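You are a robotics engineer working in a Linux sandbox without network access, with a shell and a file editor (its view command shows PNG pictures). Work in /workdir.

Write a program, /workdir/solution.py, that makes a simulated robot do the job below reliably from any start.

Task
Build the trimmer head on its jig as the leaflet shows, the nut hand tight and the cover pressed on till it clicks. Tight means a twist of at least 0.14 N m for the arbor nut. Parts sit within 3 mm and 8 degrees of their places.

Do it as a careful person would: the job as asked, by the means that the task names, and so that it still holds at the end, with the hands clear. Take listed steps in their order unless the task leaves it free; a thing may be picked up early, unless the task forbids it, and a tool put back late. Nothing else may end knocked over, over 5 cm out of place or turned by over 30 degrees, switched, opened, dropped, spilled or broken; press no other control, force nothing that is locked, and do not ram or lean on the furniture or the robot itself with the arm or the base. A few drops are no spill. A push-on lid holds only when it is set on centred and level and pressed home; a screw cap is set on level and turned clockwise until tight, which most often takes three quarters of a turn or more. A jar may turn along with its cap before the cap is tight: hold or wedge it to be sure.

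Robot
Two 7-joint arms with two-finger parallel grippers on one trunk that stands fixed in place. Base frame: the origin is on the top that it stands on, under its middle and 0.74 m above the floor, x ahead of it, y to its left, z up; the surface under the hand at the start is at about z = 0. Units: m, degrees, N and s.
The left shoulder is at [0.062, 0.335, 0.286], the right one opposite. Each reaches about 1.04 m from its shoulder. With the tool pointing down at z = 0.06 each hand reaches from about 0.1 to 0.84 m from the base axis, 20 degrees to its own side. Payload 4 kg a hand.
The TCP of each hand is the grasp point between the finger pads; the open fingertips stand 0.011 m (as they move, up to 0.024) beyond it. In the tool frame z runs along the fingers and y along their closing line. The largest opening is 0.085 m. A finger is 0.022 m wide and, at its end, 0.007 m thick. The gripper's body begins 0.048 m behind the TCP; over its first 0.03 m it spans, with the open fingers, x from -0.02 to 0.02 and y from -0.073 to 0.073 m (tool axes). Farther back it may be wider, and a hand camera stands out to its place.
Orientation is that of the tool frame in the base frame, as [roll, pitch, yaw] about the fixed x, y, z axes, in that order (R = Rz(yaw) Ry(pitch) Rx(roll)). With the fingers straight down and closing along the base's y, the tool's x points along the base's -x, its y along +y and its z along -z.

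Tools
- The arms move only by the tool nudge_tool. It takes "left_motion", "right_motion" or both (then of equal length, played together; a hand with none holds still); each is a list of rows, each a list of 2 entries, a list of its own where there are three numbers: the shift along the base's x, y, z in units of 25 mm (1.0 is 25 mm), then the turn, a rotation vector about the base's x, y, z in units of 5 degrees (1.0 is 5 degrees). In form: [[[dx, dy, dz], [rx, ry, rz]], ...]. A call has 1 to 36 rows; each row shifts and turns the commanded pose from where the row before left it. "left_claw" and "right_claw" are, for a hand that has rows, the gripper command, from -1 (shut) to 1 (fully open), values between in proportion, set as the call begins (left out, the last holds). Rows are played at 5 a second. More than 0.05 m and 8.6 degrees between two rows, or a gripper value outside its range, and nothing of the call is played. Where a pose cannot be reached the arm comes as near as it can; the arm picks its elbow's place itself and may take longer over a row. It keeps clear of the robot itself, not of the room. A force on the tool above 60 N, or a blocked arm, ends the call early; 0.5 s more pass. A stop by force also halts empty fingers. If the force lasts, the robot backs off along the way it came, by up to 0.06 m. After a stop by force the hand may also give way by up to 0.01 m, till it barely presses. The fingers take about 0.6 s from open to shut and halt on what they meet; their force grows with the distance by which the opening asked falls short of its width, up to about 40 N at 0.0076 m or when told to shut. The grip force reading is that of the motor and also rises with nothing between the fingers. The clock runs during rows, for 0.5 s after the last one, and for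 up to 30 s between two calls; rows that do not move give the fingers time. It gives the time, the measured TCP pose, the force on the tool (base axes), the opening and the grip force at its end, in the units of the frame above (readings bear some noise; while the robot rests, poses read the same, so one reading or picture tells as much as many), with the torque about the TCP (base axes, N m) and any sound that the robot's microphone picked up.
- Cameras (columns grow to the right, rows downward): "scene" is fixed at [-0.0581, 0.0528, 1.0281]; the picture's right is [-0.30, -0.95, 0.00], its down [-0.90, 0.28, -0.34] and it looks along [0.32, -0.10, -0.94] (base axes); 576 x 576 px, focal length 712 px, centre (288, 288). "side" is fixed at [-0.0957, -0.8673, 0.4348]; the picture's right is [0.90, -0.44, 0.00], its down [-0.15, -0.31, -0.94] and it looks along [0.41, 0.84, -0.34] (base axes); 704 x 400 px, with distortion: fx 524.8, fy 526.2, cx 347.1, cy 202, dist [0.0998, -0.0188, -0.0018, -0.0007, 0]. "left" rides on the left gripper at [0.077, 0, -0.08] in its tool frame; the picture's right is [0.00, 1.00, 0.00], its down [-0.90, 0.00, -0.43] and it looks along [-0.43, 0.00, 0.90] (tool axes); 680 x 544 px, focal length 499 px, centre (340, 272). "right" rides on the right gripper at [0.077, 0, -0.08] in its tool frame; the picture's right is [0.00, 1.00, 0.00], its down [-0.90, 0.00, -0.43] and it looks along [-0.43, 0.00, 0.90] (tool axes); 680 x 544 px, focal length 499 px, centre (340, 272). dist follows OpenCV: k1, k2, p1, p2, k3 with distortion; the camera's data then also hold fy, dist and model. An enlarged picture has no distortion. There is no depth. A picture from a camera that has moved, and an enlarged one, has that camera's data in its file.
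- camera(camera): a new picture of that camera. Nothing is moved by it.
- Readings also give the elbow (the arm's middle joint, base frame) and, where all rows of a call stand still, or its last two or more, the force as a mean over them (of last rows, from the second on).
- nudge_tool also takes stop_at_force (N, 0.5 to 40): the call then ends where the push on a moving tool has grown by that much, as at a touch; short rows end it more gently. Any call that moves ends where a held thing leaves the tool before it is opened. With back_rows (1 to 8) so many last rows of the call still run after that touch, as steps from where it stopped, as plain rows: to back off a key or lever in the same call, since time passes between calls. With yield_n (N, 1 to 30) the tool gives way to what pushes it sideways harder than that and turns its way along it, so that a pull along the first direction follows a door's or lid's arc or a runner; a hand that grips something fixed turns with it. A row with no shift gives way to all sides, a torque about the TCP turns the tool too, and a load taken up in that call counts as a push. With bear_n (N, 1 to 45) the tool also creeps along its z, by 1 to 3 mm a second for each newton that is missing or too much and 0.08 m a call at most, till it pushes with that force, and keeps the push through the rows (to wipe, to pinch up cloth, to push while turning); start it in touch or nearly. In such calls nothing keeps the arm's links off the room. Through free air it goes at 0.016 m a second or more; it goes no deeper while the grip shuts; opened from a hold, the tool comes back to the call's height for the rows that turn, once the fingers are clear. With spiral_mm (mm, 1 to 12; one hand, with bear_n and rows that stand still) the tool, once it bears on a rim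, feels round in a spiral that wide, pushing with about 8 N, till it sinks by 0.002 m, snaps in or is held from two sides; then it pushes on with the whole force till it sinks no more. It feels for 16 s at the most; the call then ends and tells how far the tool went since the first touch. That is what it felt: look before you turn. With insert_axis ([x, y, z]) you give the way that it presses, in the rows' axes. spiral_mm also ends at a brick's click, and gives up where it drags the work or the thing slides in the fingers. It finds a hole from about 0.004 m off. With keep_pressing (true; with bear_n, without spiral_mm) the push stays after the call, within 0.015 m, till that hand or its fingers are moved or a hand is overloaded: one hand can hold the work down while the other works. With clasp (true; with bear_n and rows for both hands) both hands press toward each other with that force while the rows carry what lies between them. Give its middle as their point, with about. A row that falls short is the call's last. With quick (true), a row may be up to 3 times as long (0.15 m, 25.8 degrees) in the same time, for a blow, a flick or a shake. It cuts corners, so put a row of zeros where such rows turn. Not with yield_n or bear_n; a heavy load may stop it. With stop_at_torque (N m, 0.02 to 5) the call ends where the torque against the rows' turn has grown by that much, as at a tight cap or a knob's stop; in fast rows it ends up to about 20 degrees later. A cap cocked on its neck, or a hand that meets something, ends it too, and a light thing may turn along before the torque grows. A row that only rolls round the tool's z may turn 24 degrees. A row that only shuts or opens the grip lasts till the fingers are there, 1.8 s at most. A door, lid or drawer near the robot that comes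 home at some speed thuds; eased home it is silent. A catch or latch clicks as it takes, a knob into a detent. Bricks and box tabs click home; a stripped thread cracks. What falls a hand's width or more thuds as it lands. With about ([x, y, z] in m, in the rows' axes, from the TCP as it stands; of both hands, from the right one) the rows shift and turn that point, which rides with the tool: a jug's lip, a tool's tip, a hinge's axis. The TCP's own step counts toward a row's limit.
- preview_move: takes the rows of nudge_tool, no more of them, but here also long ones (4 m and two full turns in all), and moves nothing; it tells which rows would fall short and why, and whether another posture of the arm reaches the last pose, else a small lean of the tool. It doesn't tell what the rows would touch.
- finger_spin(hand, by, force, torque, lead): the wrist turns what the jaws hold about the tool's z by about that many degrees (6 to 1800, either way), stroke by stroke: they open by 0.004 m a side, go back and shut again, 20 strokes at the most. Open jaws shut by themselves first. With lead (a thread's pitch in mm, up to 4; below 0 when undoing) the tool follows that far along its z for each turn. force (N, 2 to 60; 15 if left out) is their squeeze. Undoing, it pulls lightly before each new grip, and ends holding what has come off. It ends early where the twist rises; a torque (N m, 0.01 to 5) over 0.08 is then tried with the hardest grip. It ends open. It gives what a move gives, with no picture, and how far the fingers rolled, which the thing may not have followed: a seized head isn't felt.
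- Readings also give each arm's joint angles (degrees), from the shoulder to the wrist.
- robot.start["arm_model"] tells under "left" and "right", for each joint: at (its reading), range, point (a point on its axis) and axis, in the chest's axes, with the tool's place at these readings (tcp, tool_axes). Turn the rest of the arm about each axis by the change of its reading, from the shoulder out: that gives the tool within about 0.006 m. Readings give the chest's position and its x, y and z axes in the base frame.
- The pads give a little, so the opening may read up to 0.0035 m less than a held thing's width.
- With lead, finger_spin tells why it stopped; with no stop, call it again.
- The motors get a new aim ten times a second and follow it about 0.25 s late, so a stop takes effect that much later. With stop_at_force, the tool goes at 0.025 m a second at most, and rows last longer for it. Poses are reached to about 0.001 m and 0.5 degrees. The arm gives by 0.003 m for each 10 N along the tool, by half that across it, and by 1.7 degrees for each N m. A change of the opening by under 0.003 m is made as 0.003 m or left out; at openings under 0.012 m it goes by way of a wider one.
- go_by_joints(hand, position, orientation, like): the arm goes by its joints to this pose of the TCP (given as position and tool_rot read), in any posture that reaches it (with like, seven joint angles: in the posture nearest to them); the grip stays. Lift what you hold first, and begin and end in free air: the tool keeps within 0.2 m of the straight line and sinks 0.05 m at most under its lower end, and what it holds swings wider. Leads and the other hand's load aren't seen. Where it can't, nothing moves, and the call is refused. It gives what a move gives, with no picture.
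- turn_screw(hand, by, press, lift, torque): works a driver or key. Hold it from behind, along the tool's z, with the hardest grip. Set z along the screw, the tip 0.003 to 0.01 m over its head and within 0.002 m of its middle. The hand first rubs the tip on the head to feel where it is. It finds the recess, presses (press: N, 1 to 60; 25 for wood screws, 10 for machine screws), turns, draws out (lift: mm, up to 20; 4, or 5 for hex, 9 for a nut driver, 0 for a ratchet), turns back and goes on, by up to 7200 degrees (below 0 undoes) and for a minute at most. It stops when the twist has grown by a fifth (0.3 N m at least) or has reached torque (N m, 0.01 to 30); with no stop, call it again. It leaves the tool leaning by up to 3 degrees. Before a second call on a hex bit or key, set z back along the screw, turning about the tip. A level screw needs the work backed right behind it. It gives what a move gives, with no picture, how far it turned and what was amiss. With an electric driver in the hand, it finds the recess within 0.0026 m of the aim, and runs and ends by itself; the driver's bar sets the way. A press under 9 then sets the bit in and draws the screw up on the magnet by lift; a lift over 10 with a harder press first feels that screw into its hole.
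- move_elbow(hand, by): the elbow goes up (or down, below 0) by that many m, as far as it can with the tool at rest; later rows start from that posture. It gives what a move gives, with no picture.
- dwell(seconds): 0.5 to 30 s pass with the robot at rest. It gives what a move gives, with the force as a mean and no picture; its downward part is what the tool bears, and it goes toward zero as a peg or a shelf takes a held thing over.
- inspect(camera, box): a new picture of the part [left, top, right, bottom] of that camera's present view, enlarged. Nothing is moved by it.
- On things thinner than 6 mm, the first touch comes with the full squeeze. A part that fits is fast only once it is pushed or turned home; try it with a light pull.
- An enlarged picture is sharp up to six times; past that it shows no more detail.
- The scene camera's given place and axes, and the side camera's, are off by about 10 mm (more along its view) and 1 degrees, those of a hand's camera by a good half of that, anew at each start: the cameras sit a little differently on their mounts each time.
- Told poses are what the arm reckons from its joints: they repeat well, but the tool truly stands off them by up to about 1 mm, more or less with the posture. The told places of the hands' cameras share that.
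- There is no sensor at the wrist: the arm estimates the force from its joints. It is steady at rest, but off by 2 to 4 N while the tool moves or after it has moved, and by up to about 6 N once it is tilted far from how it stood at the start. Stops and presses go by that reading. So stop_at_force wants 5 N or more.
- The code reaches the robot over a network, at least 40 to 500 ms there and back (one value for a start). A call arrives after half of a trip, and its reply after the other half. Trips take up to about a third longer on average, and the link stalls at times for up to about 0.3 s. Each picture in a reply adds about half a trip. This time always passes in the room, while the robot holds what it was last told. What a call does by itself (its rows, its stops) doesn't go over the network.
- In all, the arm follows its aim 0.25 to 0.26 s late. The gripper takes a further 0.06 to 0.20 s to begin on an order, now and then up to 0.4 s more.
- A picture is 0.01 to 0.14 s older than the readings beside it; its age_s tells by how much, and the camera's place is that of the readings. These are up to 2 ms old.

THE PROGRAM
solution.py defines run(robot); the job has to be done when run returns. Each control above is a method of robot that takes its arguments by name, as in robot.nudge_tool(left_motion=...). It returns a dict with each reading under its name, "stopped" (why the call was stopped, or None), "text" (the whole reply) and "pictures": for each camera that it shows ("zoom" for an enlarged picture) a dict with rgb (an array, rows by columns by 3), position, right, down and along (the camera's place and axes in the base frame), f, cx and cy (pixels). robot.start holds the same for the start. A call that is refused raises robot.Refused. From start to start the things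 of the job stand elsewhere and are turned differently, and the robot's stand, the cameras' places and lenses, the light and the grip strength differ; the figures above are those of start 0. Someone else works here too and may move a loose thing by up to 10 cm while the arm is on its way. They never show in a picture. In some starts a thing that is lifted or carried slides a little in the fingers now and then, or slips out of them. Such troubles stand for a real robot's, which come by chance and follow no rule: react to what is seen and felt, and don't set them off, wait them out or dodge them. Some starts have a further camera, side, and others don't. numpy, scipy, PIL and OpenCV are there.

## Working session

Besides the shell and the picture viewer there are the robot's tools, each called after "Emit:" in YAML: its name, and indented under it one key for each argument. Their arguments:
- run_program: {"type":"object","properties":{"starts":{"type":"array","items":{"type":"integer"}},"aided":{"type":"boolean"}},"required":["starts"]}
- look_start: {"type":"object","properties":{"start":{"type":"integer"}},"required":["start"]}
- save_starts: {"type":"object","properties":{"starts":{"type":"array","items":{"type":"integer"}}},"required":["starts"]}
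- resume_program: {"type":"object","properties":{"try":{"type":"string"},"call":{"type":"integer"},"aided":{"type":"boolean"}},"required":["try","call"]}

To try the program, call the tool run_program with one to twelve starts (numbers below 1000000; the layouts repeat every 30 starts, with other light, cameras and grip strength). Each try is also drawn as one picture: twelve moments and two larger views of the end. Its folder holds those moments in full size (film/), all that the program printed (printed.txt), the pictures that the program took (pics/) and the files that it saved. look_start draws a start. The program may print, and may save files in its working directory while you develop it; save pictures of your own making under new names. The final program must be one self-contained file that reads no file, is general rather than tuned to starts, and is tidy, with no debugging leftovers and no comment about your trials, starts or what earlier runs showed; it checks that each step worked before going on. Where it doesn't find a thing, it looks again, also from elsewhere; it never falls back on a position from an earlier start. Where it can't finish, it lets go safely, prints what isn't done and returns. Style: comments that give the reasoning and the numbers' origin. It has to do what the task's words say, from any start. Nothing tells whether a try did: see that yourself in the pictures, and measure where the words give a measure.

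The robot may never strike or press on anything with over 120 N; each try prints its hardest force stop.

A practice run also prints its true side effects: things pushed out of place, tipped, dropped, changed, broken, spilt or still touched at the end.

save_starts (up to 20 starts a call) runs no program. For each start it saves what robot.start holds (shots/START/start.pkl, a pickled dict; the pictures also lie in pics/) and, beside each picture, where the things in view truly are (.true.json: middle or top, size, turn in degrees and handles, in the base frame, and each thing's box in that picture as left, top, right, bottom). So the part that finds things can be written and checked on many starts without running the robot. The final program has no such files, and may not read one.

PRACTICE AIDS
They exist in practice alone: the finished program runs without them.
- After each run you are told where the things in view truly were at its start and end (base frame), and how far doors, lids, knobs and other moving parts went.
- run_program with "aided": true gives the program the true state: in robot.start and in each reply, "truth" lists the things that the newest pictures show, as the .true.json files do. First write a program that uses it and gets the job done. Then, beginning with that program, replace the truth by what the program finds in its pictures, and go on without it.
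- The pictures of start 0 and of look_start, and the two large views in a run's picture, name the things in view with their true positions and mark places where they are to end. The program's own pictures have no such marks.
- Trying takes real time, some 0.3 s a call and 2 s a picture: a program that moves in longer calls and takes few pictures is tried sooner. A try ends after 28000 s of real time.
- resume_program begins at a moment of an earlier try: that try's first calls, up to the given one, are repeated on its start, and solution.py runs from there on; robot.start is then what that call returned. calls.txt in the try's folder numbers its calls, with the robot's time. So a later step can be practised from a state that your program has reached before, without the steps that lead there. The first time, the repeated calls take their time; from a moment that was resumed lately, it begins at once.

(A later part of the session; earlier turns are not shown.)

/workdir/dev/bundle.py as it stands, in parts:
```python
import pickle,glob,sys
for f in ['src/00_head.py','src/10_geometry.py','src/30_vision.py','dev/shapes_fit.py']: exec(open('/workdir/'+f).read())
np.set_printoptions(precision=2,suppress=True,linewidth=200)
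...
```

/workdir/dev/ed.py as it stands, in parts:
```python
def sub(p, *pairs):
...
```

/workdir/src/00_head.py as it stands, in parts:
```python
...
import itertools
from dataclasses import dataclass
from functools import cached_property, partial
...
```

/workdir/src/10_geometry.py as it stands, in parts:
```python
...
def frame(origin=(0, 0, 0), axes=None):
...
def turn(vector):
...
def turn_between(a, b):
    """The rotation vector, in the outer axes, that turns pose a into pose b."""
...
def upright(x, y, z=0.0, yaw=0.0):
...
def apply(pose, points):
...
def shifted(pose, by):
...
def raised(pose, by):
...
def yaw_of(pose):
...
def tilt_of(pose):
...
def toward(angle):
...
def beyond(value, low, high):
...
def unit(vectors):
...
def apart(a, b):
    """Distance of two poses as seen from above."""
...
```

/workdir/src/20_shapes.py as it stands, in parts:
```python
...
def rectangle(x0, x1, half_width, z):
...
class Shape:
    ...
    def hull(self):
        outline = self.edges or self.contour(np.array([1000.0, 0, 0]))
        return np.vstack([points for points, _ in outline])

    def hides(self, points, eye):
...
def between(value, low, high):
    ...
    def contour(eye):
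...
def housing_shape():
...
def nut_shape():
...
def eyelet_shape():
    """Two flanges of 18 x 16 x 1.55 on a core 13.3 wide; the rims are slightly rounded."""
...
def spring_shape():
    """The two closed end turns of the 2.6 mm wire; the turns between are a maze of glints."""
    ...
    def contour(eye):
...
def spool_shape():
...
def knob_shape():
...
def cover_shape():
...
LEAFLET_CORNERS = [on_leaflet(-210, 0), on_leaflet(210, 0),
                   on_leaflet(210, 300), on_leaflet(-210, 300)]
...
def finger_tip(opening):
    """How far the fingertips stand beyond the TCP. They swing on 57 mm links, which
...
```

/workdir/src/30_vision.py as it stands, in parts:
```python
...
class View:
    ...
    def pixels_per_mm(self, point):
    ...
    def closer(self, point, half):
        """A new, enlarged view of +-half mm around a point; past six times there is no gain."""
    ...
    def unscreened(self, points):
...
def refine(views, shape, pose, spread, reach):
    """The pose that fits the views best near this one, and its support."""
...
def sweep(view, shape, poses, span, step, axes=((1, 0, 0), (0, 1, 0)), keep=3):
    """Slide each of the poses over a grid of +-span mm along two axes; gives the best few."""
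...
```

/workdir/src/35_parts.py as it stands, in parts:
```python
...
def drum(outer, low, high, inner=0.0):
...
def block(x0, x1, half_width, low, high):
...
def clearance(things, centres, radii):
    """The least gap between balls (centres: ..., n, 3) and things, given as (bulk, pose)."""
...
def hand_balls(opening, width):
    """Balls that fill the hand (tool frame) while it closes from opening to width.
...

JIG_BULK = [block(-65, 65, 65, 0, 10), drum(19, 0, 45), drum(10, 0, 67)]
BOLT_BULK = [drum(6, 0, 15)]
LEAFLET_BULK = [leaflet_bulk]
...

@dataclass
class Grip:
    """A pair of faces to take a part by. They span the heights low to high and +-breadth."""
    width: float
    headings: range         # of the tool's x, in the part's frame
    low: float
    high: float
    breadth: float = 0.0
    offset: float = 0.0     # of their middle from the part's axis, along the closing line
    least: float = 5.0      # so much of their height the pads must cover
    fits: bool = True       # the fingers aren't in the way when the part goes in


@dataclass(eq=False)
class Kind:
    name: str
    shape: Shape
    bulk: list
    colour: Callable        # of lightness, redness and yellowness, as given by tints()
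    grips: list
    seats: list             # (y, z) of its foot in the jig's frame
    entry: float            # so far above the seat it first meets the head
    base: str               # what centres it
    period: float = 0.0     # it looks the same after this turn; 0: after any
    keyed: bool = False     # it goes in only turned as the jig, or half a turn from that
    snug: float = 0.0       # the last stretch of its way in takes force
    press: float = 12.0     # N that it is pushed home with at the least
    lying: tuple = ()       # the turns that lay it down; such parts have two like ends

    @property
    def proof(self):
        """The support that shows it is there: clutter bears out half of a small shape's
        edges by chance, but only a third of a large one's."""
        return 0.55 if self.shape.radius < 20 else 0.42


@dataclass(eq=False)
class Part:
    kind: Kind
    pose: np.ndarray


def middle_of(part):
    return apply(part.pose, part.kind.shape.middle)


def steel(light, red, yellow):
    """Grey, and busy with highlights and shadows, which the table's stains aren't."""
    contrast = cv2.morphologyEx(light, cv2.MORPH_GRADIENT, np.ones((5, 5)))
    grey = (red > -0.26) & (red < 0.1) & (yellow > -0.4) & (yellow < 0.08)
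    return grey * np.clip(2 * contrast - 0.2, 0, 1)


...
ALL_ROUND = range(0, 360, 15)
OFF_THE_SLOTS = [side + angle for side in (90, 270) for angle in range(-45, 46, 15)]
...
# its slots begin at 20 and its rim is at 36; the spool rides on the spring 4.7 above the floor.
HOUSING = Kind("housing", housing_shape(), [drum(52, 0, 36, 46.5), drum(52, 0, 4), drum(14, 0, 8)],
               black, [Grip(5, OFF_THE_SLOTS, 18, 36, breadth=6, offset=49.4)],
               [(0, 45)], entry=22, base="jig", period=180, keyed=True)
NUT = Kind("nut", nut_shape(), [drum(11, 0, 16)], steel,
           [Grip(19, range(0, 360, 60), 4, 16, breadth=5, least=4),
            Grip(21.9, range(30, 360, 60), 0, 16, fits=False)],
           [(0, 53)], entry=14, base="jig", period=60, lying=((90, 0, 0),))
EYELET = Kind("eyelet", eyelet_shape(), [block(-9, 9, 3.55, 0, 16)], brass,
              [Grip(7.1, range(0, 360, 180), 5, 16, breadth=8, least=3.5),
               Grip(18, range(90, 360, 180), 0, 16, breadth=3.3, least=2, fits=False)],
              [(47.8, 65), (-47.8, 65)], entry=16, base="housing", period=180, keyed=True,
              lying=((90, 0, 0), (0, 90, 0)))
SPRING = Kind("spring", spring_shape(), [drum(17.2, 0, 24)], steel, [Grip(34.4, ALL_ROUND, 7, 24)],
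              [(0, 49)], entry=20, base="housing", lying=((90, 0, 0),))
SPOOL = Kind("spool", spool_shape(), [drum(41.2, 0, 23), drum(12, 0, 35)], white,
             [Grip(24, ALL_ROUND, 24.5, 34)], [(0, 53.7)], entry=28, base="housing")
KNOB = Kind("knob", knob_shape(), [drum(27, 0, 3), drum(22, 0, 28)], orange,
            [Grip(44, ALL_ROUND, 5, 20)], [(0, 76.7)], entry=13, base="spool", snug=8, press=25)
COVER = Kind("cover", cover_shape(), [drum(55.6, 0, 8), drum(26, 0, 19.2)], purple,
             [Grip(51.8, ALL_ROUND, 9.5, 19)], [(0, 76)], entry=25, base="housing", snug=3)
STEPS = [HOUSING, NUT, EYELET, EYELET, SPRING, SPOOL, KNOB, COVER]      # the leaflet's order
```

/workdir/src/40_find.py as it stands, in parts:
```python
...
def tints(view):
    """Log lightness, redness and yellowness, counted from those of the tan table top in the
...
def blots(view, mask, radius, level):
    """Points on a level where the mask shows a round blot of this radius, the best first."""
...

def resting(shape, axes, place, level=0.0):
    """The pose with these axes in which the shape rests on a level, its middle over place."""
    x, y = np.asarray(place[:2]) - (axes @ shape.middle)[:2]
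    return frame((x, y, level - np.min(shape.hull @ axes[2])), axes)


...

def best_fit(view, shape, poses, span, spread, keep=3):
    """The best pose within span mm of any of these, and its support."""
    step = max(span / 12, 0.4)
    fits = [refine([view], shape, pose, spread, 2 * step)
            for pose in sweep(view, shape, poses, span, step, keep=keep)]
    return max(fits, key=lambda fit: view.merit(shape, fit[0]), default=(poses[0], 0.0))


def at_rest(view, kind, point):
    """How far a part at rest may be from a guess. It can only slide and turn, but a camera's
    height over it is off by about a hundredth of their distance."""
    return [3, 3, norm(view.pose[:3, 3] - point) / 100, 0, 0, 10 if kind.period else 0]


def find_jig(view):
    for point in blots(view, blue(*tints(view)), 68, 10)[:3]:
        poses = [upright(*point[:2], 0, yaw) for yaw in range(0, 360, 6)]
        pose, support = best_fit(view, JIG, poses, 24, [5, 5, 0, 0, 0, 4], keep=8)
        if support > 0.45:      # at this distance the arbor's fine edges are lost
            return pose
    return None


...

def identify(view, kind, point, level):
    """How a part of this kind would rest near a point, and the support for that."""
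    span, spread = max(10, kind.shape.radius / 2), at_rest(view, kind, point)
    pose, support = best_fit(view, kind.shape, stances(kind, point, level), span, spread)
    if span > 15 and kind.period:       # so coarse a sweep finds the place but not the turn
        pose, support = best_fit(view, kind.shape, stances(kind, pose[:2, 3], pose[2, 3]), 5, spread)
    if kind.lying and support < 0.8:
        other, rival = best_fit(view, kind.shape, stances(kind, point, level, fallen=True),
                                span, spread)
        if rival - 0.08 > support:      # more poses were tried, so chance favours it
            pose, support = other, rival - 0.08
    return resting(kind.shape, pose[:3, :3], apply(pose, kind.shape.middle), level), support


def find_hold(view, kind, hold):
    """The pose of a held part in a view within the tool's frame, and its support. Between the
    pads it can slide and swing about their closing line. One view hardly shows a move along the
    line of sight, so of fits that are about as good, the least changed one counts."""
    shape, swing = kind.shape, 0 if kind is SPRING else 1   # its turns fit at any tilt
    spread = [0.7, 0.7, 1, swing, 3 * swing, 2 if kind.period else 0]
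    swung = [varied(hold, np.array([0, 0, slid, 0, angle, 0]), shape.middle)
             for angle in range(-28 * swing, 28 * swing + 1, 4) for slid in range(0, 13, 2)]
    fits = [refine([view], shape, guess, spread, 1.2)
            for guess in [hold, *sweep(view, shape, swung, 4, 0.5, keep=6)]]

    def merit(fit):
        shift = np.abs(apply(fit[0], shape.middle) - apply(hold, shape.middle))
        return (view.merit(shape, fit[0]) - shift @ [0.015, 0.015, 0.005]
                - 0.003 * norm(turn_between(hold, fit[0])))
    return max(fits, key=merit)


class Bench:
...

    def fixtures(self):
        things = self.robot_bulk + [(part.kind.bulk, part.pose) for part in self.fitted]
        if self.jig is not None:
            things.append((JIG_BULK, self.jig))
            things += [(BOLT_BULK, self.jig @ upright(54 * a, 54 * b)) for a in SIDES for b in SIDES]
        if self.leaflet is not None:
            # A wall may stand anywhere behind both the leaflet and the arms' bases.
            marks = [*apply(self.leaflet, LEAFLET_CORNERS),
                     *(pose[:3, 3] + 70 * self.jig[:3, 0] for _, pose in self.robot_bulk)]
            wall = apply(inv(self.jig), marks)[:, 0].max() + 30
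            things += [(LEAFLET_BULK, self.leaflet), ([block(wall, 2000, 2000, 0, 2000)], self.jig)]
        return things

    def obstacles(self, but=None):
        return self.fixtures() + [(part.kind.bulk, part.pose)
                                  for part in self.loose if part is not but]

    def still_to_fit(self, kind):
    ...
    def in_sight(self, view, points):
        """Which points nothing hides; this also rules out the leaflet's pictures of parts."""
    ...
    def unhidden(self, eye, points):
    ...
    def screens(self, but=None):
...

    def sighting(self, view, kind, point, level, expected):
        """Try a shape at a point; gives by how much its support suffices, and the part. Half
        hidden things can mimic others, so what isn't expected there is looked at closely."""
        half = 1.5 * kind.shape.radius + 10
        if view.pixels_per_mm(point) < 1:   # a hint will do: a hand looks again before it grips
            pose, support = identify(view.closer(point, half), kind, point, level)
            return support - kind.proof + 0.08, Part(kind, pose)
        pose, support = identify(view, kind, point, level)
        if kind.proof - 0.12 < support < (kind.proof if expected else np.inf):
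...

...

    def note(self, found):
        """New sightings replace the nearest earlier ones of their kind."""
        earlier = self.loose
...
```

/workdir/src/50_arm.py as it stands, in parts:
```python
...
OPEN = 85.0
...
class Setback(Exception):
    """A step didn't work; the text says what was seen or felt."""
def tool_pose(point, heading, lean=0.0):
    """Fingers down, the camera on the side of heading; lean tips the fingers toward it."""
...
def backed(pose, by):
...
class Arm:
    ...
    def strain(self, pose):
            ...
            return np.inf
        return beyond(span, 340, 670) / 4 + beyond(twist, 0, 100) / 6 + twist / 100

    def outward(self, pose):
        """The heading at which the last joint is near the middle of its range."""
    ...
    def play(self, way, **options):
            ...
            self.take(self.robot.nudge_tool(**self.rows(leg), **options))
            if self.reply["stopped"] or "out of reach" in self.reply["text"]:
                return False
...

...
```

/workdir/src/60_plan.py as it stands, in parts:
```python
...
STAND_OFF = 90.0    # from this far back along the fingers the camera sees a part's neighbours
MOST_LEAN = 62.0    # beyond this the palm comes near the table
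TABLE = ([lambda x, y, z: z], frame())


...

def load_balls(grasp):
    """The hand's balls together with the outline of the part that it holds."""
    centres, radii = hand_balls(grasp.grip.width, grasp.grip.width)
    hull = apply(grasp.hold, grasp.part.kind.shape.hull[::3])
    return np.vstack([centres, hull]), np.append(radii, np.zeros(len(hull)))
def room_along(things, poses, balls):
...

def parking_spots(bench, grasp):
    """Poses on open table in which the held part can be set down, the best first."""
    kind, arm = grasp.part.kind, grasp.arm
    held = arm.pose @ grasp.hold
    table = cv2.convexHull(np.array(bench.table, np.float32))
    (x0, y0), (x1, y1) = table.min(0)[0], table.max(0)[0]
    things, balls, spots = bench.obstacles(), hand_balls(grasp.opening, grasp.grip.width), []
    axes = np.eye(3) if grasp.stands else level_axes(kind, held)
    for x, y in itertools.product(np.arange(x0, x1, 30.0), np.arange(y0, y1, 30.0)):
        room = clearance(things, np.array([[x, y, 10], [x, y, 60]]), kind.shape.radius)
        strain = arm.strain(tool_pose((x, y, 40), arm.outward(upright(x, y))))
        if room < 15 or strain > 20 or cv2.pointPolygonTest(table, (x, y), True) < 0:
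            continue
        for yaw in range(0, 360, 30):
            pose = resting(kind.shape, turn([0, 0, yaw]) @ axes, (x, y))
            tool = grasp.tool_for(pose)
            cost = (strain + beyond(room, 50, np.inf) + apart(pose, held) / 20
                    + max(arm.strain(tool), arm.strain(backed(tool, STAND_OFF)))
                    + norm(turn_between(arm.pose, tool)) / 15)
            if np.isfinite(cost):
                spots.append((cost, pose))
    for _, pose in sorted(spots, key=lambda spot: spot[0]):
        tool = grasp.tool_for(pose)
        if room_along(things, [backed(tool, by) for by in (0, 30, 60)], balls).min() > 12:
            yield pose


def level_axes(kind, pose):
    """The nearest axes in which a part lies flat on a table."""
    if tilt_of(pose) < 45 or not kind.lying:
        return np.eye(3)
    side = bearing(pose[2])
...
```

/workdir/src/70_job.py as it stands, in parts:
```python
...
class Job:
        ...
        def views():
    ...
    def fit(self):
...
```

View /workdir/pics/a.png

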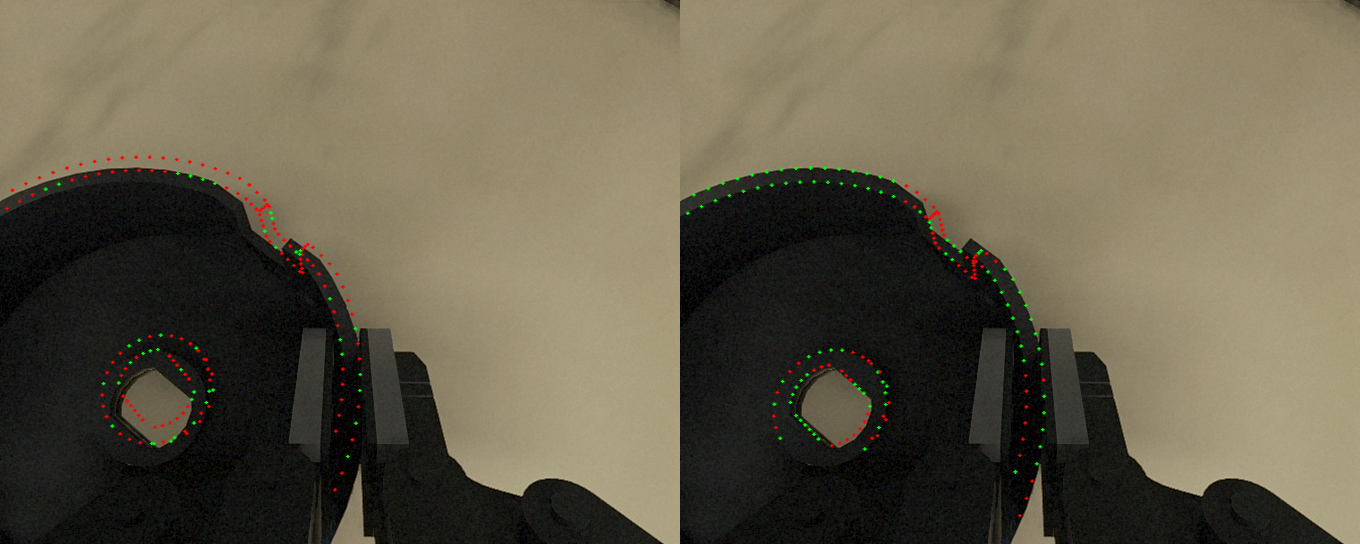

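```bash
cd /workdir && grep -h -B1 "^\..*left the tool" runs/02*/log.txt | cut -c1-150 | head -40; grep -c . /dev/null; for s in 12 0 7; do echo == $s; grep "no way" runs/025_start$s/log.txt | cut -c1-260 | awk 'NR%12==1' | head -7; done
```

```text
load [ -0.4 0. -29.9 0.4 -0.1 0. ] 0.76 #23
. r 334.6 travel/move [245.8 147.1 120.8] h0 t0 F [ 0. -0. -0.] w0.0 {'stopped': 'stopped in row 4 (right hand): the held thing left the tool; the com
--
. r 96.6 set_jaws/stay [125.7 142.1 27.6] h82 t0 F [-0. -1. 2.] w18.7
. r 98.6 add/move [125.6 142.2 82.8] h82 t0 F [ 0. 0. -2.] w0.0 {'stopped': 'stopped in row 7 (right hand): the held thing left the tool; the commande
--
load [ -2.1 -0. -28.5 9.1 2.4 75.4] 0.79 #41
. l 446.8 travel/move [227.1 -17.3 82.1] h-99 t8 F [-0. -0. 0.] w0.0 {'stopped': 'stopped in row 8 (left hand): the held thing left the tool; the comm
--
load [ 0. 0.2 -29.8 0.1 -0.2 -180. ] 0.80 #14
. r 296.4 travel/move [357.8 -58.1 125.8] h-0 t0 F [ 1. -2. 0.] w0.0 {'stopped': 'stopped in row 13 (right hand): the held thing left the tool; the co
--
load [ 0.4 0. -29.4 0.3 -0.2 -0.2] 0.84 #18
. r 325.5 travel/move [354.9 -46.8 124.7] h0 t1 F [-0. -1. 1.] w0.0 {'stopped': 'stopped in row 7 (right hand): the held thing left the tool; the comm
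--
load [ -0.2 0. -26.1 -2.6 -0.6 75.2] 0.75 #40
. l 455.1 travel/move [252.7 17.1 130.1] h-75 t3 F [-1. 1. 0.] w0.0 {'stopped': 'stopped in row 13 (left hand): the held thing left the tool; the comm
0
== 12
no way r 2 [181. 321. 29.] h-15 t0 right hand would fall short: row 2, 3 (row 2: the arm would meet the other arm; short by 0.017 m and 7.0 degrees; another posture of the arm reaches the last pose)
no way r 4 [181. 321. 29.] h30 t0 right hand would fall short: row 5, 6, 7, 8, 9, 10, 11, 12, 13, 14, 15 (row 5: the arm would meet the other arm; short by 0.024 m and 0.0 degrees; another posture of the arm reaches the last pose)
no way r 3 [181. 321. 29.] h120 t0 right hand would fall short: row 15, 16, 17, 18 (row 15: the arm would meet the other arm; short by 0.007 m and 1.0 degrees; no clear posture reaches the last pose from here; it does with the tool turned by [4.0, 14.0, 0.0] d
no way r 4 [181. 321. 29.] h0 t0 right hand would fall short: row 4, 5, 6, 7, 8 (row 4: the arm would meet the other arm; short by 0.003 m and 6.0 degrees; another posture of the arm reaches the last pose)
no way r 5 [181. 321. 29.] h-45 t0 right hand would fall short: row 5, 6, 7, 17, 18, 19, 20, 21, 22, 23, 24, 25 (row 5: the arm would meet the other arm; short by 0.024 m and 0.0 degrees; another posture of the arm reaches the last pose)
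no way r 3 [181. 321. 29.] h15 t0 right hand would fall short: row 15, 16, 17, 18 (row 15: the arm would meet the other arm; short by 0.008 m and 1.0 degrees; another posture of the arm reaches the last pose)
no way r 3 [181. 321. 29.] h45 t0 right hand would fall short: row 15, 16, 17, 18 (row 15: the arm would meet the other arm; short by 0.006 m and 0.0 degrees; another posture of the arm reaches the last pose)
== 0
no way l 2 [ 212. -304. 29.] h-96 t0 left hand would fall short: row 13 (row 13: the arm would meet the other arm; short by 0.021 m and 3.0 degrees; another posture of the arm reaches the last pose)
no way l 4 [ 212. -304. 26.] h-6 t0 left hand would fall short: row 11, 12, 13, 14, 15, 16, 17, 18, 19, 20, 21 (row 11: the arm would meet the other arm; short by 0.024 m and 0.0 degrees; another posture of the arm reaches the last pose)
no way l 4 [ 11. -215. 27.] h-15 t0 left hand would fall short: row 13, 14, 15, 16 (row 13: the arm would meet the other arm; short by 0.018 m and 0.0 degrees; another posture of the arm reaches the last pose)
== 7
no way r 1 [186. 281. 220.] h78 t10 right hand would fall short: row 12 (row 12: the arm would meet the other arm; short by 0.051 m and 5.0 degrees; no clear posture reaches the last pose from here; it does with the tool turned by [3.0, 14.0, 3.0] degrees abou
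no way r 3 [186. 281. 220.] h78 t25 right hand would fall short: row 11, 12, 13, 14, 15, 16, 17 (row 11: the arm would meet the other arm; short by 0.046 m and 5.0 degrees; no clear posture reaches the last pose from here; it does with the tool turned by [3.0,
no way r 1 [186. 281. 220.] h78 t10 right hand would fall short: row 12 (row 12: the arm would meet the other arm; short by 0.053 m and 6.0 degrees; no clear posture reaches the last pose from here; it does with the tool turned by [3.0, 14.0, 3.0] degrees abou
no way r 3 [186. 281. 220.] h78 t25 right hand would fall short: row 11, 12, 13, 14, 15, 16, 17 (row 11: the arm would meet the other arm; short by 0.05 m and 6.0 degrees; no clear posture reaches the last pose from here; it does with the tool turned by [3.0, 
```

```bash
cd /workdir && grep -v "no way" runs/025_start12/log.txt | awk '/FITTED eyelet/{n++} n>=2' | head -48 | cut -c1-170
```

```text
FITTED eyelet
. l 366.7 travel/move [501.9 318.6 440.2] h-0 t0 F [-0. 1. 0.] w16.7
. r 371.4 travel/move [178.6 323.9 116.2] h-30 t15 F [-1. -1. -0.] w50.8
grasp spring right cost 107 open 50 stands [ 4. 0. 29.6]
scan sprF(136,345)0.51 spr(153,332)0.95 -> ['spr'] 0.3s #27
. r 373.2 add/move [161.6 326.4 53. ] h-30 t15 F [-1. -0. 1.] w50.8
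fit take spring [152. 332.6 -0.4 0. 0. 0. ] 0.96 #28
. r 374.2 settle/move [161.9 327.1 54.7] h-30 t15 F [-1. 0. 0.] w50.8
. r 376.0 add/feel [154.4 330.9 28.2] h-30 t15 F [-1. 1. 1.] w50.8
. r 376.8 settle/move [155.7 330.7 30.2] h-30 t14 F [-1. 1. 0.] w50.8
. r 377.6 settle/move [154.9 330.5 29.2] h-30 t15 F [-2. 1. 1.] w50.8
. r 379.4 set_jaws/stay [154.9 330.7 29.4] h-30 t15 F [-2. 1. 1.] w34.4
. r 381.2 add/move [162.4 326.8 83.4] h-30 t15 F [-2. -0. -1.] w34.4
load [ 5.2 -0.3 -29.6 -7.7 -13. 30.8] 0.83 #29
. r 382.9 travel/move [183.5 320.1 74.7] h-30 t16 F [-0. 0. 0.] w34.4
load [ 5.4 -0.3 -29.5 -7.7 -13. 30.8] 0.83 #30
. r 384.4 set_aside/move [183.3 321.3 35.2] h-30 t15 F [-1. -2. 1.] w34.4
. r 385.8 set_aside/feel [184. 319.5 29.2] h-30 t15 F [-1. -2. 4.] w34.4
. r 387.6 set_jaws/stay [184. 319.4 27.3] h-30 t15 F [-1. -1. 1.] w44.5
. r 388.7 let_go/move [194.1 312.8 70.6] h-30 t15 F [-1. -1. -0.] w44.5
. r 403.3 travel/move [226.4 296. 105.6] h150 t30 F [-3. -0. 0.] w50.4
grasp spring right cost 111 open 50 stands [-7.7 -0. 28.1]
scan spr(181,321)0.59 -> ['spr'] 0.2s #31
. r 405.4 add/move [200.9 310.4 51.9] h150 t30 F [-1. -2. 2.] w50.4
fit take spring [181.8 321.4 -0. 0. 0. 0. ] 0.95 #32
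. r 407.2 settle/move [200.6 310.1 52.6] h150 t30 F [-1. -2. 1.] w50.4
. r 409.0 add/feel [187.2 318.2 28.1] h150 t30 F [-1. -0. 2.] w50.4
. r 409.8 settle/move [188.4 317.8 28. ] h150 t30 F [-1. -0. 2.] w50.4
. r 411.6 set_jaws/stay [188.5 317.8 29. ] h150 t30 F [-1. 0. 2.] w34.4
. r 413.6 add/move [201.6 310.3 80. ] h150 t30 F [-2. -0. -1.] w34.4
load [ -7.1 -0.1 -28.8 -16.2 -25.7 -146.3] 0.93 #33
. r 415.2 travel/move [188.8 316.5 72.4] h150 t30 F [-1. -1. 1.] w34.4
load [ -7. 0. -28.6 -16.2 -25.7 -146.3] 0.96 #34
. r 416.9 set_aside/move [188. 316.5 33. ] h150 t30 F [-1. -0. 2.] w34.4
. r 418.3 set_aside/feel [188.3 318.2 29.1] h150 t30 F [-1. -1. 3.] w34.4
. r 419.9 set_jaws/stay [188.4 317.6 27.2] h150 t30 F [-1. -2. 0.] w44.5
. r 420.8 let_go/move [207.3 306.8 66.3] h150 t30 F [ 0. -0. 1.] w44.5
. r 430.4 travel/move [226.5 294.8 104.7] h150 t30 F [-3. 0. 0.] w50.4
grasp spring right cost 111 open 50 stands [-7.7 -0. 28.1]
scan spr(181,322)0.59 -> ['spr'] 0.2s #35
. r 431.8 add/move [199.5 312. 52.6] h150 t30 F [-3. 0. 0.] w50.4
fit take spring [181.7 322. 0.1 0. 0. 0. ] 0.93 #36
. r 432.9 settle/move [201.1 310.4 54.2] h150 t30 F [-2. -0. -0.] w50.4
. r 434.9 add/feel [187.8 317.6 27.5] h150 t30 F [-1. -1. 1.] w50.4
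. r 436.7 set_jaws/stay [188.1 317.6 27.8] h150 t30 F [-1. -1. 1.] w34.0
. r 438.7 add/move [200.8 310. 79.1] h150 t30 F [-2. -1. -0.] w34.0
load [ -6.5 0. -27.6 -16.5 -25.6 -146. ] 0.94 #37
. r 440.3 travel/move [189.3 318. 71.4] h150 t30 F [-1. -2. -0.] w34.0
```

```bash
cd /workdir && cp -r src src_v1 && cat > /tmp/e.py <<'E'
exec(open('dev/ed.py').read())
sub('src/00_head.py','from dataclasses import dataclass','from dataclasses import dataclass, field')
sub('src/20_shapes.py','''        outline = self.edges or self.contour(np.array([1000.0, 0, 0]))
        return np.vstack([points for points, _ in outline])
''','''        """Points all round the outside, about 3 mm apart."""
        edges = list(self.edges)
        for angle in range(0, 180, 15) if self.contour else ():
            edges += self.contour(1000 * toward(angle))
        points = np.vstack([points for points, _ in edges])
        return points[np.unique(np.round(points / 3), axis=0, return_index=True)[1]]
''')
sub('src/35_parts.py','''    fits: bool = True       # the fingers aren't in the way when the part goes in
''','''    fits: bool = True       # the fingers aren't in the way when the part goes in
    place: np.ndarray = field(default_factory=frame)    # the frame that all this is told in


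def end_to_end(length, half_width, half_depth):
    """The grip on the two ends of a part that lies on its side."""
    return Grip(length, range(0, 360, 180), -half_depth, half_depth, half_width,
                least=0.6 * half_depth, fits=False,
                place=frame((0, 0, length / 2), turn([90, 0, 0])))
''',
'''    lying: tuple = ()       # the turns that lay it down; such parts have two like ends
''','''    two_ended: bool = False     # it is the same upside down
    flanks: range = range(0)    # the bearings of the sides that it can lie on
    flank_tilt: float = 90.0    # its tilt when it does

    @cached_property
    def rests(self):
        """The axes in which it stays put on a table, and how many quarter turns each is from
        standing upright. One grasp is good for one such turn."""
        lying = [turn(self.flank_tilt * toward(flank + 90)) for flank in self.flanks]
        return (np.array([np.eye(3), *lying, turn([180, 0, 0])]),
                np.array([0] + [1] * len(lying) + [0 if self.two_ended else 2]))
''',
'''def middle_of(part):
    return apply(part.pose, part.kind.shape.middle)
''','''def middle_of(part):
    return apply(part.pose, part.kind.shape.middle)


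def on_its_foot(pose):
    """Upright on the table, as far as a camera can tell."""
    return tilt_of(pose) < 4 and abs(pose[2, 3]) < 3
''')
between('src/35_parts.py','HOUSING = Kind(','STEPS = ','''HOUSING = Kind("housing", housing_shape(), [drum(52, 0, 36, 46.5), drum(52, 0, 4), drum(14, 0, 8)],
               black, [Grip(5, OFF_THE_SLOTS, 18, 36, breadth=6, offset=49.4)],
               [(0, 45)], entry=22, base="jig", period=180, keyed=True, flanks=ALL_ROUND)
NUT = Kind("nut", nut_shape(), [drum(11, 0, 16)], steel,
           [Grip(19, range(0, 360, 60), 4, 16, breadth=5, least=4),
            Grip(21.9, range(30, 360, 60), 0, 16, fits=False), end_to_end(16, 9, 9)],
           [(0, 53)], entry=14, base="jig", period=60, two_ended=True, flanks=range(30, 360, 60))
EYELET = Kind("eyelet", eyelet_shape(), [block(-9, 9, 3.55, 0, 16)], brass,
              [Grip(7.1, range(0, 360, 180), 5, 16, breadth=8, least=3),
               Grip(18, range(90, 360, 180), 0, 16, breadth=3.3, least=2, fits=False),
               end_to_end(16, 9, 3.5)],
              [(47.8, 65), (-47.8, 65)], entry=16, base="housing", period=180, keyed=True,
              two_ended=True, flanks=range(0, 360, 90))
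SPRING = Kind("spring", spring_shape(), [drum(17.2, 0, 24)], steel,
              [Grip(34.4, ALL_ROUND, 7, 24), Grip(34.4, ALL_ROUND, 0, 17, fits=False),
               end_to_end(24, 10, 16)],
              [(0, 49)], entry=20, base="housing", two_ended=True, flanks=ALL_ROUND)
SPOOL = Kind("spool", spool_shape(), [drum(41.2, 0, 23), drum(12, 0, 35)], white,
             [Grip(24, ALL_ROUND, 24.5, 34), Grip(82.2, ALL_ROUND, 0, 23, least=15, fits=False)],
             [(0, 53.7)], entry=28, base="housing", flanks=ALL_ROUND)
KNOB = Kind("knob", knob_shape(), [drum(27, 0, 3), drum(22, 0, 28)], orange,
            [Grip(44, ALL_ROUND, 5, 20), Grip(54, ALL_ROUND, 0, 3, least=2.9, fits=False)],
            [(0, 76.7)], entry=13, base="spool", snug=8, press=25,
            flanks=ALL_ROUND, flank_tilt=106)       # on its flange and its crown
COVER = Kind("cover", cover_shape(), [drum(55.6, 0, 8, 23), drum(26, 0, 19.2, 23)], purple,
             [Grip(51.8, ALL_ROUND, 9.5, 19)], [(0, 76)], entry=25, base="housing", snug=3)
''')

# ---- find
between('src/40_find.py','def resting(','def best_fit','''def resting(shape, axes, place):
    """The pose with these axes in which the shape rests on the table, its middle over place."""
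    x, y = np.asarray(place) - (axes @ shape.middle)[:2]
    return frame((x, y, -np.min(shape.hull @ axes[2])), axes)


def spins(kind, pose, step=6):
    """A pose in all the turns about its own axis that look different."""
    return [pose @ upright(0, 0, 0, yaw) for yaw in np.arange(0, kind.period or 1, step)]


''')
between('src/40_find.py','def at_rest(','def find_jig','''def at_rest(view, kind, pose):
    """How far a part at rest may be from a guess. On its foot it can only slide and turn, but
    a camera's height over it is off by about a hundredth of their distance."""
    turns = [0, 0, 10 if kind.period else 0] if on_its_foot(pose) else [2, 2, 5]
    return [3, 3, norm((view.pose - pose)[:3, 3]) / 100, *turns]


''')
between('src/40_find.py','def identify(','def find_hold','''def identify(view, kind, guess):
    """How a part of this kind would rest close to a guess, and the support for that."""
    span, spread = max(10, kind.shape.radius / 2), at_rest(view, kind, guess)
    if not on_its_foot(guess):
        return best_fit(view, kind.shape, [guess], 6, spread)
    pose, support = best_fit(view, kind.shape, spins(kind, guess), span, spread)
    if span > 15 and kind.period:       # so coarse a sweep finds the place but not the turn
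        pose, support = best_fit(view, kind.shape, spins(kind, pose), 5, spread)
    return raised(pose, -pose[2, 3]), support


def find_tumbled(views, kind, point):
    """Fits of a part that may lie any way up near a point, the best first. One view gives
    candidates, and the other tells how far along the line of sight each one is."""
    shape, span = kind.shape, 8 + 0.6 * kind.shape.radius
    spread, step = [5, 5, 5, 10, 10, 10], span / 10
    level = [turn([0, 0, yaw]) @ axes for yaw in range(0, 360, 8)
             for axes in kind.rests[0][[0, 1, -2, -1]]]
    tilted = [pose[:3, :3] for tilt in range(14, 99 if kind.two_ended else 180, 14)
              for side in np.arange(0, 360, 14 / np.sin(np.radians(tilt)))
              for pose in spins(kind, frame(axes=turn(tilt * toward(side))),
                                15 if kind.two_ended else 180)]
    fits = []
    for (view, other), all_axes in itertools.product((views, views[::-1]), (level, tilted)):
        poses = [frame(point - axes @ shape.middle, axes) for axes in all_axes]
        for pose in sweep(view, shape, poses, span, step, view.pose[:3, :2].T, keep=6):
            pose = refine([view], shape, pose, spread, 2 * step)[0]
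            sight = unit(apply(pose, shape.middle) - view.pose[:3, 3])
            pose = max((shifted(pose, by * sight) for by in np.linspace(-1.5, 1.5, 61) * span),
                       key=partial(other.merit, shape))
            fits.append(refine(views, shape, pose, spread, step))

    def merit(pose):
        return sum(view.merit(shape, pose) for view in views)

    fits.sort(key=lambda fit: -merit(fit[0]))
    fits += [refine(views, shape, max(spins(kind, pose, 3), key=merit), spread, 1)
             for pose, _ in fits[:3]]
    return sorted(fits, key=lambda fit: -merit(fit[0]))


''')
between('src/40_find.py','    def fixtures(self):','    def obstacles','''    def surroundings(self):
        if self.leaflet is None:
            return self.robot_bulk
        # A wall may stand anywhere behind both the leaflet and the arms' bases.
        marks = [*apply(self.leaflet, LEAFLET_CORNERS),
                 *(pose[:3, 3] + 70 * self.jig[:3, 0] for _, pose in self.robot_bulk)]
        wall = block(apply(inv(self.jig), marks)[:, 0].max() + 30, 2000, 2000, 0, 2000)
        return self.robot_bulk + [(LEAFLET_BULK, self.leaflet), ([wall], self.jig)]

    def fixtures(self):
        things = self.surroundings() + [(part.kind.bulk, part.pose) for part in self.fitted]
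        if self.jig is not None:
            things += [(JIG_BULK, self.jig), *((BOLT_BULK, self.jig @ frame(at)) for at in BOLTS)]
        return things

''')
sub('src/35_parts.py','BOLT_BULK = [drum(6, 0, 15)]','BOLTS = rectangle(-54, 54, 54, 12)\nBOLT_BULK = [drum(6, -3, 3)]')
between('src/40_find.py','    def sighting(','    def note(','''    def sighting(self, view, guess, expected):
        """Try a guess at a part; gives by how much its support suffices, and the part. Half
        hidden things can mimic others, so what isn't expected there is looked at closely."""
        kind, half = guess.kind, 1.5 * guess.kind.shape.radius + 10
        if view.pixels_per_mm(middle_of(guess)) < 1:
            # From so far a hint will do: a hand looks again before it grips.
            pose, support = identify(view.closer(middle_of(guess), half), kind, guess.pose)
            return support - kind.proof + 0.08, Part(kind, pose)
        pose, support = identify(view, kind, guess.pose)
        if kind.proof - 0.12 < support < (kind.proof if expected else np.inf):
            pose, support = identify(view.closer(apply(pose, kind.shape.middle), half), kind, pose)
        return support - kind.proof - (0 if expected else 0.12), Part(kind, pose)

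    def scan(self, view):
        """Note the loose parts in a view, and give them. Each is sought as it was last seen,
        then upright wherever its colour shows."""
        view.screens += self.screens()
        found = []

        def missing(kind):
            return self.still_to_fit(kind) - sum(part.kind is kind for part in found)

        def vacant(point):
            return all(norm(middle_of(part) - point) > part.kind.shape.radius + 3 for part in found)

        def accept(sightings):
            for surplus, part in sorted(sightings, key=lambda sighting: -sighting[0]):
                if surplus > 0 and missing(part.kind) and vacant(middle_of(part)):
                    found.append(part)

        # What lies askew in a nook is known from close looks, which a glance can't improve.
        found += [part for part in self.loose if not on_its_foot(part.pose)]
        accept([self.sighting(view, part, expected=True) for part in self.loose
                if part not in found and self.in_sight(view, middle_of(part)[None])])
        planes, sightings = tints(view), []
        for kind in filter(missing, dict.fromkeys(STEPS)):
            shape, wanted = kind.shape, missing(kind)
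            points = blots(view, kind.colour(*planes), shape.radius, shape.height / 2)
            points = filter(vacant, points[self.in_sight(view, points + shape.middle)])
            for x, y, _ in itertools.islice(points, wanted + 3):
                if clearance(self.fixtures(), np.array([[x, y, 5]]), 0) > 2:
                    sightings.append(self.sighting(view, Part(kind, upright(x, y)), expected=False))
                    wanted -= sightings[-1][0] > 0.2
                if not wanted:
                    break
        accept(sightings)
        self.note(found)
        return found

    def traces(self, view, kind):
        """Places, on the table or on anything, where a kind's colour shows and nothing known
        accounts for it."""
        known = [middle_of(part) for part in self.loose + self.fitted
                 if part.kind.colour is kind.colour]
        if kind.colour is steel:
            known += list(apply(self.jig, [*BOLTS, (0, 0, 60)]))
        for point in blots(view, kind.colour(*tints(view)), kind.shape.radius, 10):
            back = unit(view.pose[:3, 3] - point)
            ray = point + np.arange(400, -40, -2.0)[:, None] * back
            ray = ray[:1 + np.argmax(clearance([TABLE, *self.obstacles()], ray[:, None], 0) <= 0)]
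            if (clearance(self.surroundings(), ray, 0) > 0 and view.unscreened(ray[-1:])
                    and all(norm(ray - other, axis=1).min() > 7 for other in known)):
                yield ray[-1] + back * kind.shape.height / 2

''')
sub('src/35_parts.py','JIG_BULK = ','TABLE = ([lambda x, y, z: z], frame())\nJIG_BULK = ')

# ---- arm
sub('src/50_arm.py','''        return beyond(span, 340, 670) / 4 + beyond(twist, 0, 100) / 6 + twist / 100
''','''        from_other_arm = norm((wrist - self.shoulder * [1, -1, 1])[:2])
        return (beyond(span, 340, 670) / 4 + beyond(from_other_arm, 240, np.inf) / 4
                + beyond(twist, 0, 100) / 6 + twist / 100)
''',
'''            if self.reply["stopped"] or "out of reach"''','''            if "left the tool" in (self.reply["stopped"] or ""):
                raise Setback(f"the part has slipped from the {self.name} hand")
            if self.reply["stopped"] or "out of reach"''')

# ---- plan
between('src/60_plan.py','TABLE = (','def load_balls','''

@dataclass
class Grasp:
    cost: float
    arm: Arm
    part: Part
    grip: Grip
    opening: float
    hold: np.ndarray    # the part's pose in the tool's frame
    fits: bool          # it can be fitted as it is held

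    def tool_for(self, pose):
        return pose @ inv(self.hold)


def turns_left(kind, axes, centres, radii):
    """For each rest of a kind, the turns still needed once it is set down so; 9 if the hand, whose
    axes and balls are given in the part's frame, can't do that and stay off the table."""
    ups, turns = kind.rests[0][:, 2], kind.rests[1]
    room = np.min(centres @ ups.T - radii[:, None], axis=-2) - np.min(kind.shape.hull @ ups.T, 0)
    steep = -ups @ axes[:, 2] > np.cos(np.radians(MOST_LEAN))
    return np.where(steep & (room > 0), turns + abs(ups @ axes[:, 1]) / 5, 9)


def best_bite(part, grip, heading, lean, others):
    """How deep, how far off their middle and how wide open the pads best take a part from
    one direction: (cost, the tool's pose in the part's frame, opening, fits)."""
    axes, height = tool_pose((0, 0, 0), heading, lean)[:3, :3], grip.high - grip.low
    depth, shift = (a.ravel() for a in np.meshgrid(
        height / 2 - np.arange(min(height // 2 - 9, 0), height), [0, -3, 3, -6, 6, -9, 9]))
    face = np.array([aside * toward(heading) + [0, 0, up]
                     for aside in np.linspace(-grip.breadth, grip.breadth, 5)
                     for up in np.linspace(-0.48 * height, 0.48 * height, 20)]) @ axes
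    # The outermost 2 mm of a pad count only in part, since the aim may be off by that.
    inside = np.minimum(11.5 - abs(face[:, 0] - shift[:, None]), depth[:, None] - face[:, 2])
    covered = height * np.clip(inside / 2, 0, 1).mean(1)
    depth, shift, covered = (a[covered >= grip.least] for a in (depth, shift, covered))
    origins = apply(grip.place, [0, 0, grip.low + height / 2] + grip.offset * axes[:, 1]
                    + np.outer(depth - finger_tip(grip.width), axes[:, 2])
                    + np.outer(shift, axes[:, 0]))
    axes = grip.place[:3, :3] @ axes
    fits, bites = (grip.fits and lean == 0) & (shift == 0) & (depth <= height / 2), []
    for gap in (8, 4, 2) if len(origins) else ():
        opening = min(grip.width + 2 * gap, OPEN)
        centres, radii = hand_balls(opening, grip.width)
        local = origins[:, None] + centres @ axes.T
        world = apply(part.pose, local)
        free = clearance([TABLE, (part.kind.bulk, part.pose), *others], world, radii) > LEAST_ROOM
        room = clearance(others, world + [0, 0, 5], radii)      # beside the fingers, not below
        turns = turns_left(part.kind, axes, local, radii + 0.5).min(1)
        cost = (2 * beyond(covered, min(height, 12), 99) + beyond(depth, 8, 99) / 2 + abs(shift) / 2
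                + 32 / gap + 4 * beyond(room, 7, np.inf) + np.where(fits, 0, 100 + 100 * turns))
        if free.any():
            i = np.where(free, cost, np.inf).argmin()
            bites.append((cost[i], frame(origins[i], axes), opening, fits[i]))
    return min(bites, key=lambda bite: bite[0], default=None)


def grasps(bench, arms, part, to_fit):
    """The ways to take a part that are in reach and touch nothing else: either those in which
    it can be fitted, or the others."""
    others, found = bench.obstacles(but=part), []
    for grip, lean in itertools.product(part.kind.grips, [0] if to_fit else ALL_ROUND):
        for heading in grip.headings:
            direction = part.pose @ grip.place @ tool_pose((0, 0, 0), heading, lean)
            tilt, slope = 180 - tilt_of(direction), abs(direction[2, 1])
            bite = tilt < MOST_LEAN and slope < 0.7 and best_bite(part, grip, heading, lean, others)
            if not bite or bite[3] != to_fit:
                continue
            cost, tool, opening, _ = bite
            eye = (part.pose @ tool @ arms[0].mount)[:3, 3]
            cost += tilt / 3 + 40 * slope + 15 * (not bench.unhidden(eye, middle_of(part)[None]))
            for arm in arms:
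                strain = max(arm.strain(backed(part.pose @ tool, by)) for by in (0, STAND_OFF))
                if np.isfinite(strain):
                    found.append(Grasp(cost + strain, arm, part, grip, opening, inv(tool), to_fit))
    return found


def room_to_take(bench, grasp):
    """The least room that the open hand has on its way in."""
    way_in = [backed(grasp.tool_for(grasp.part.pose), by) for by in np.arange(0, STAND_OFF + 1, 5)]
    return room_along(bench.obstacles(but=grasp.part), way_in,
                      hand_balls(grasp.opening, grasp.grip.width)).min()


''')
sub('src/60_plan.py','MOST_LEAN = 62.0    # beyond this the palm comes near the table\n','MOST_LEAN = 64.0    # beyond this the palm comes near the table\nLEAST_ROOM = 0.9    # for the fingers; the arm finds its aim to about that\n',
 'grasp.part.kind.shape.hull[::3]','grasp.part.kind.shape.hull')
between('src/60_plan.py','def parking_spots(',None,'''def parking_spots(bench, grasp):
    """Poses on open table in which the held part can be set down, as near to upright as the
    grasp allows, and is easy to take again; the best first."""
    kind, arm, tool = grasp.part.kind, grasp.arm, inv(grasp.hold)
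    centres, radii = balls = hand_balls(grasp.grip.width + 10, grasp.grip.width)
    turns = turns_left(kind, tool[:3, :3], apply(tool, centres), radii - 2)     # the arm gives
    axes = kind.rests[0][turns.argmin()]
    table = cv2.convexHull(np.array(bench.table, np.float32))
    (x0, y0), (x1, y1) = table.min(0)[0], table.max(0)[0]
    things, spots = bench.obstacles(), []
    for x, y in itertools.product(np.arange(x0, x1, 30.0), np.arange(y0, y1, 30.0)):
        room = clearance(things, np.array([[x, y, 10], [x, y, 60]]), kind.shape.radius)
        strain = arm.strain(tool_pose((x, y, 40), arm.outward(upright(x, y))))
        if room < 15 or strain > 15 or cv2.pointPolygonTest(table, (x, y), True) < 0:
            continue
        for yaw in range(0, 360, 30):
            pose = resting(kind.shape, turn([0, 0, yaw]) @ axes, (x, y))
            tool = grasp.tool_for(pose)
            cost = (2 * strain + beyond(room, 60, np.inf) + apart(tool, arm.pose) / 20
                    + max(arm.strain(tool), arm.strain(backed(tool, STAND_OFF)))
                    + norm(turn_between(arm.pose, tool)) / 15)
            if np.isfinite(cost):
                spots.append((cost, pose))
    for _, pose in sorted(spots, key=lambda spot: spot[0]):
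        way_out = [backed(grasp.tool_for(pose), by) for by in (0, 30, 60)]
        if room_along(things, way_out, balls).min() > 12 and (turns.min() > 0.5 or any(
                next_grasp.cost < 30 for next_grasp in grasps(bench, [arm], placed(kind, pose), True))):
            yield pose


''')
sub('src/35_parts.py','''def steel(''','''def placed(kind, pose):
    """A part in a pose, the upper of two like ends taken as its top."""
    if kind.two_ended and tilt_of(pose) > 90:
        pose = pose @ frame(2 * kind.shape.middle, turn([180, 0, 0]))
    return Part(kind, upright(*pose[:2, 3], 0, yaw_of(pose)) if on_its_foot(pose) else pose)


def steel(''')
E
python3 /tmp/e.py
```

```text
(no output)
```

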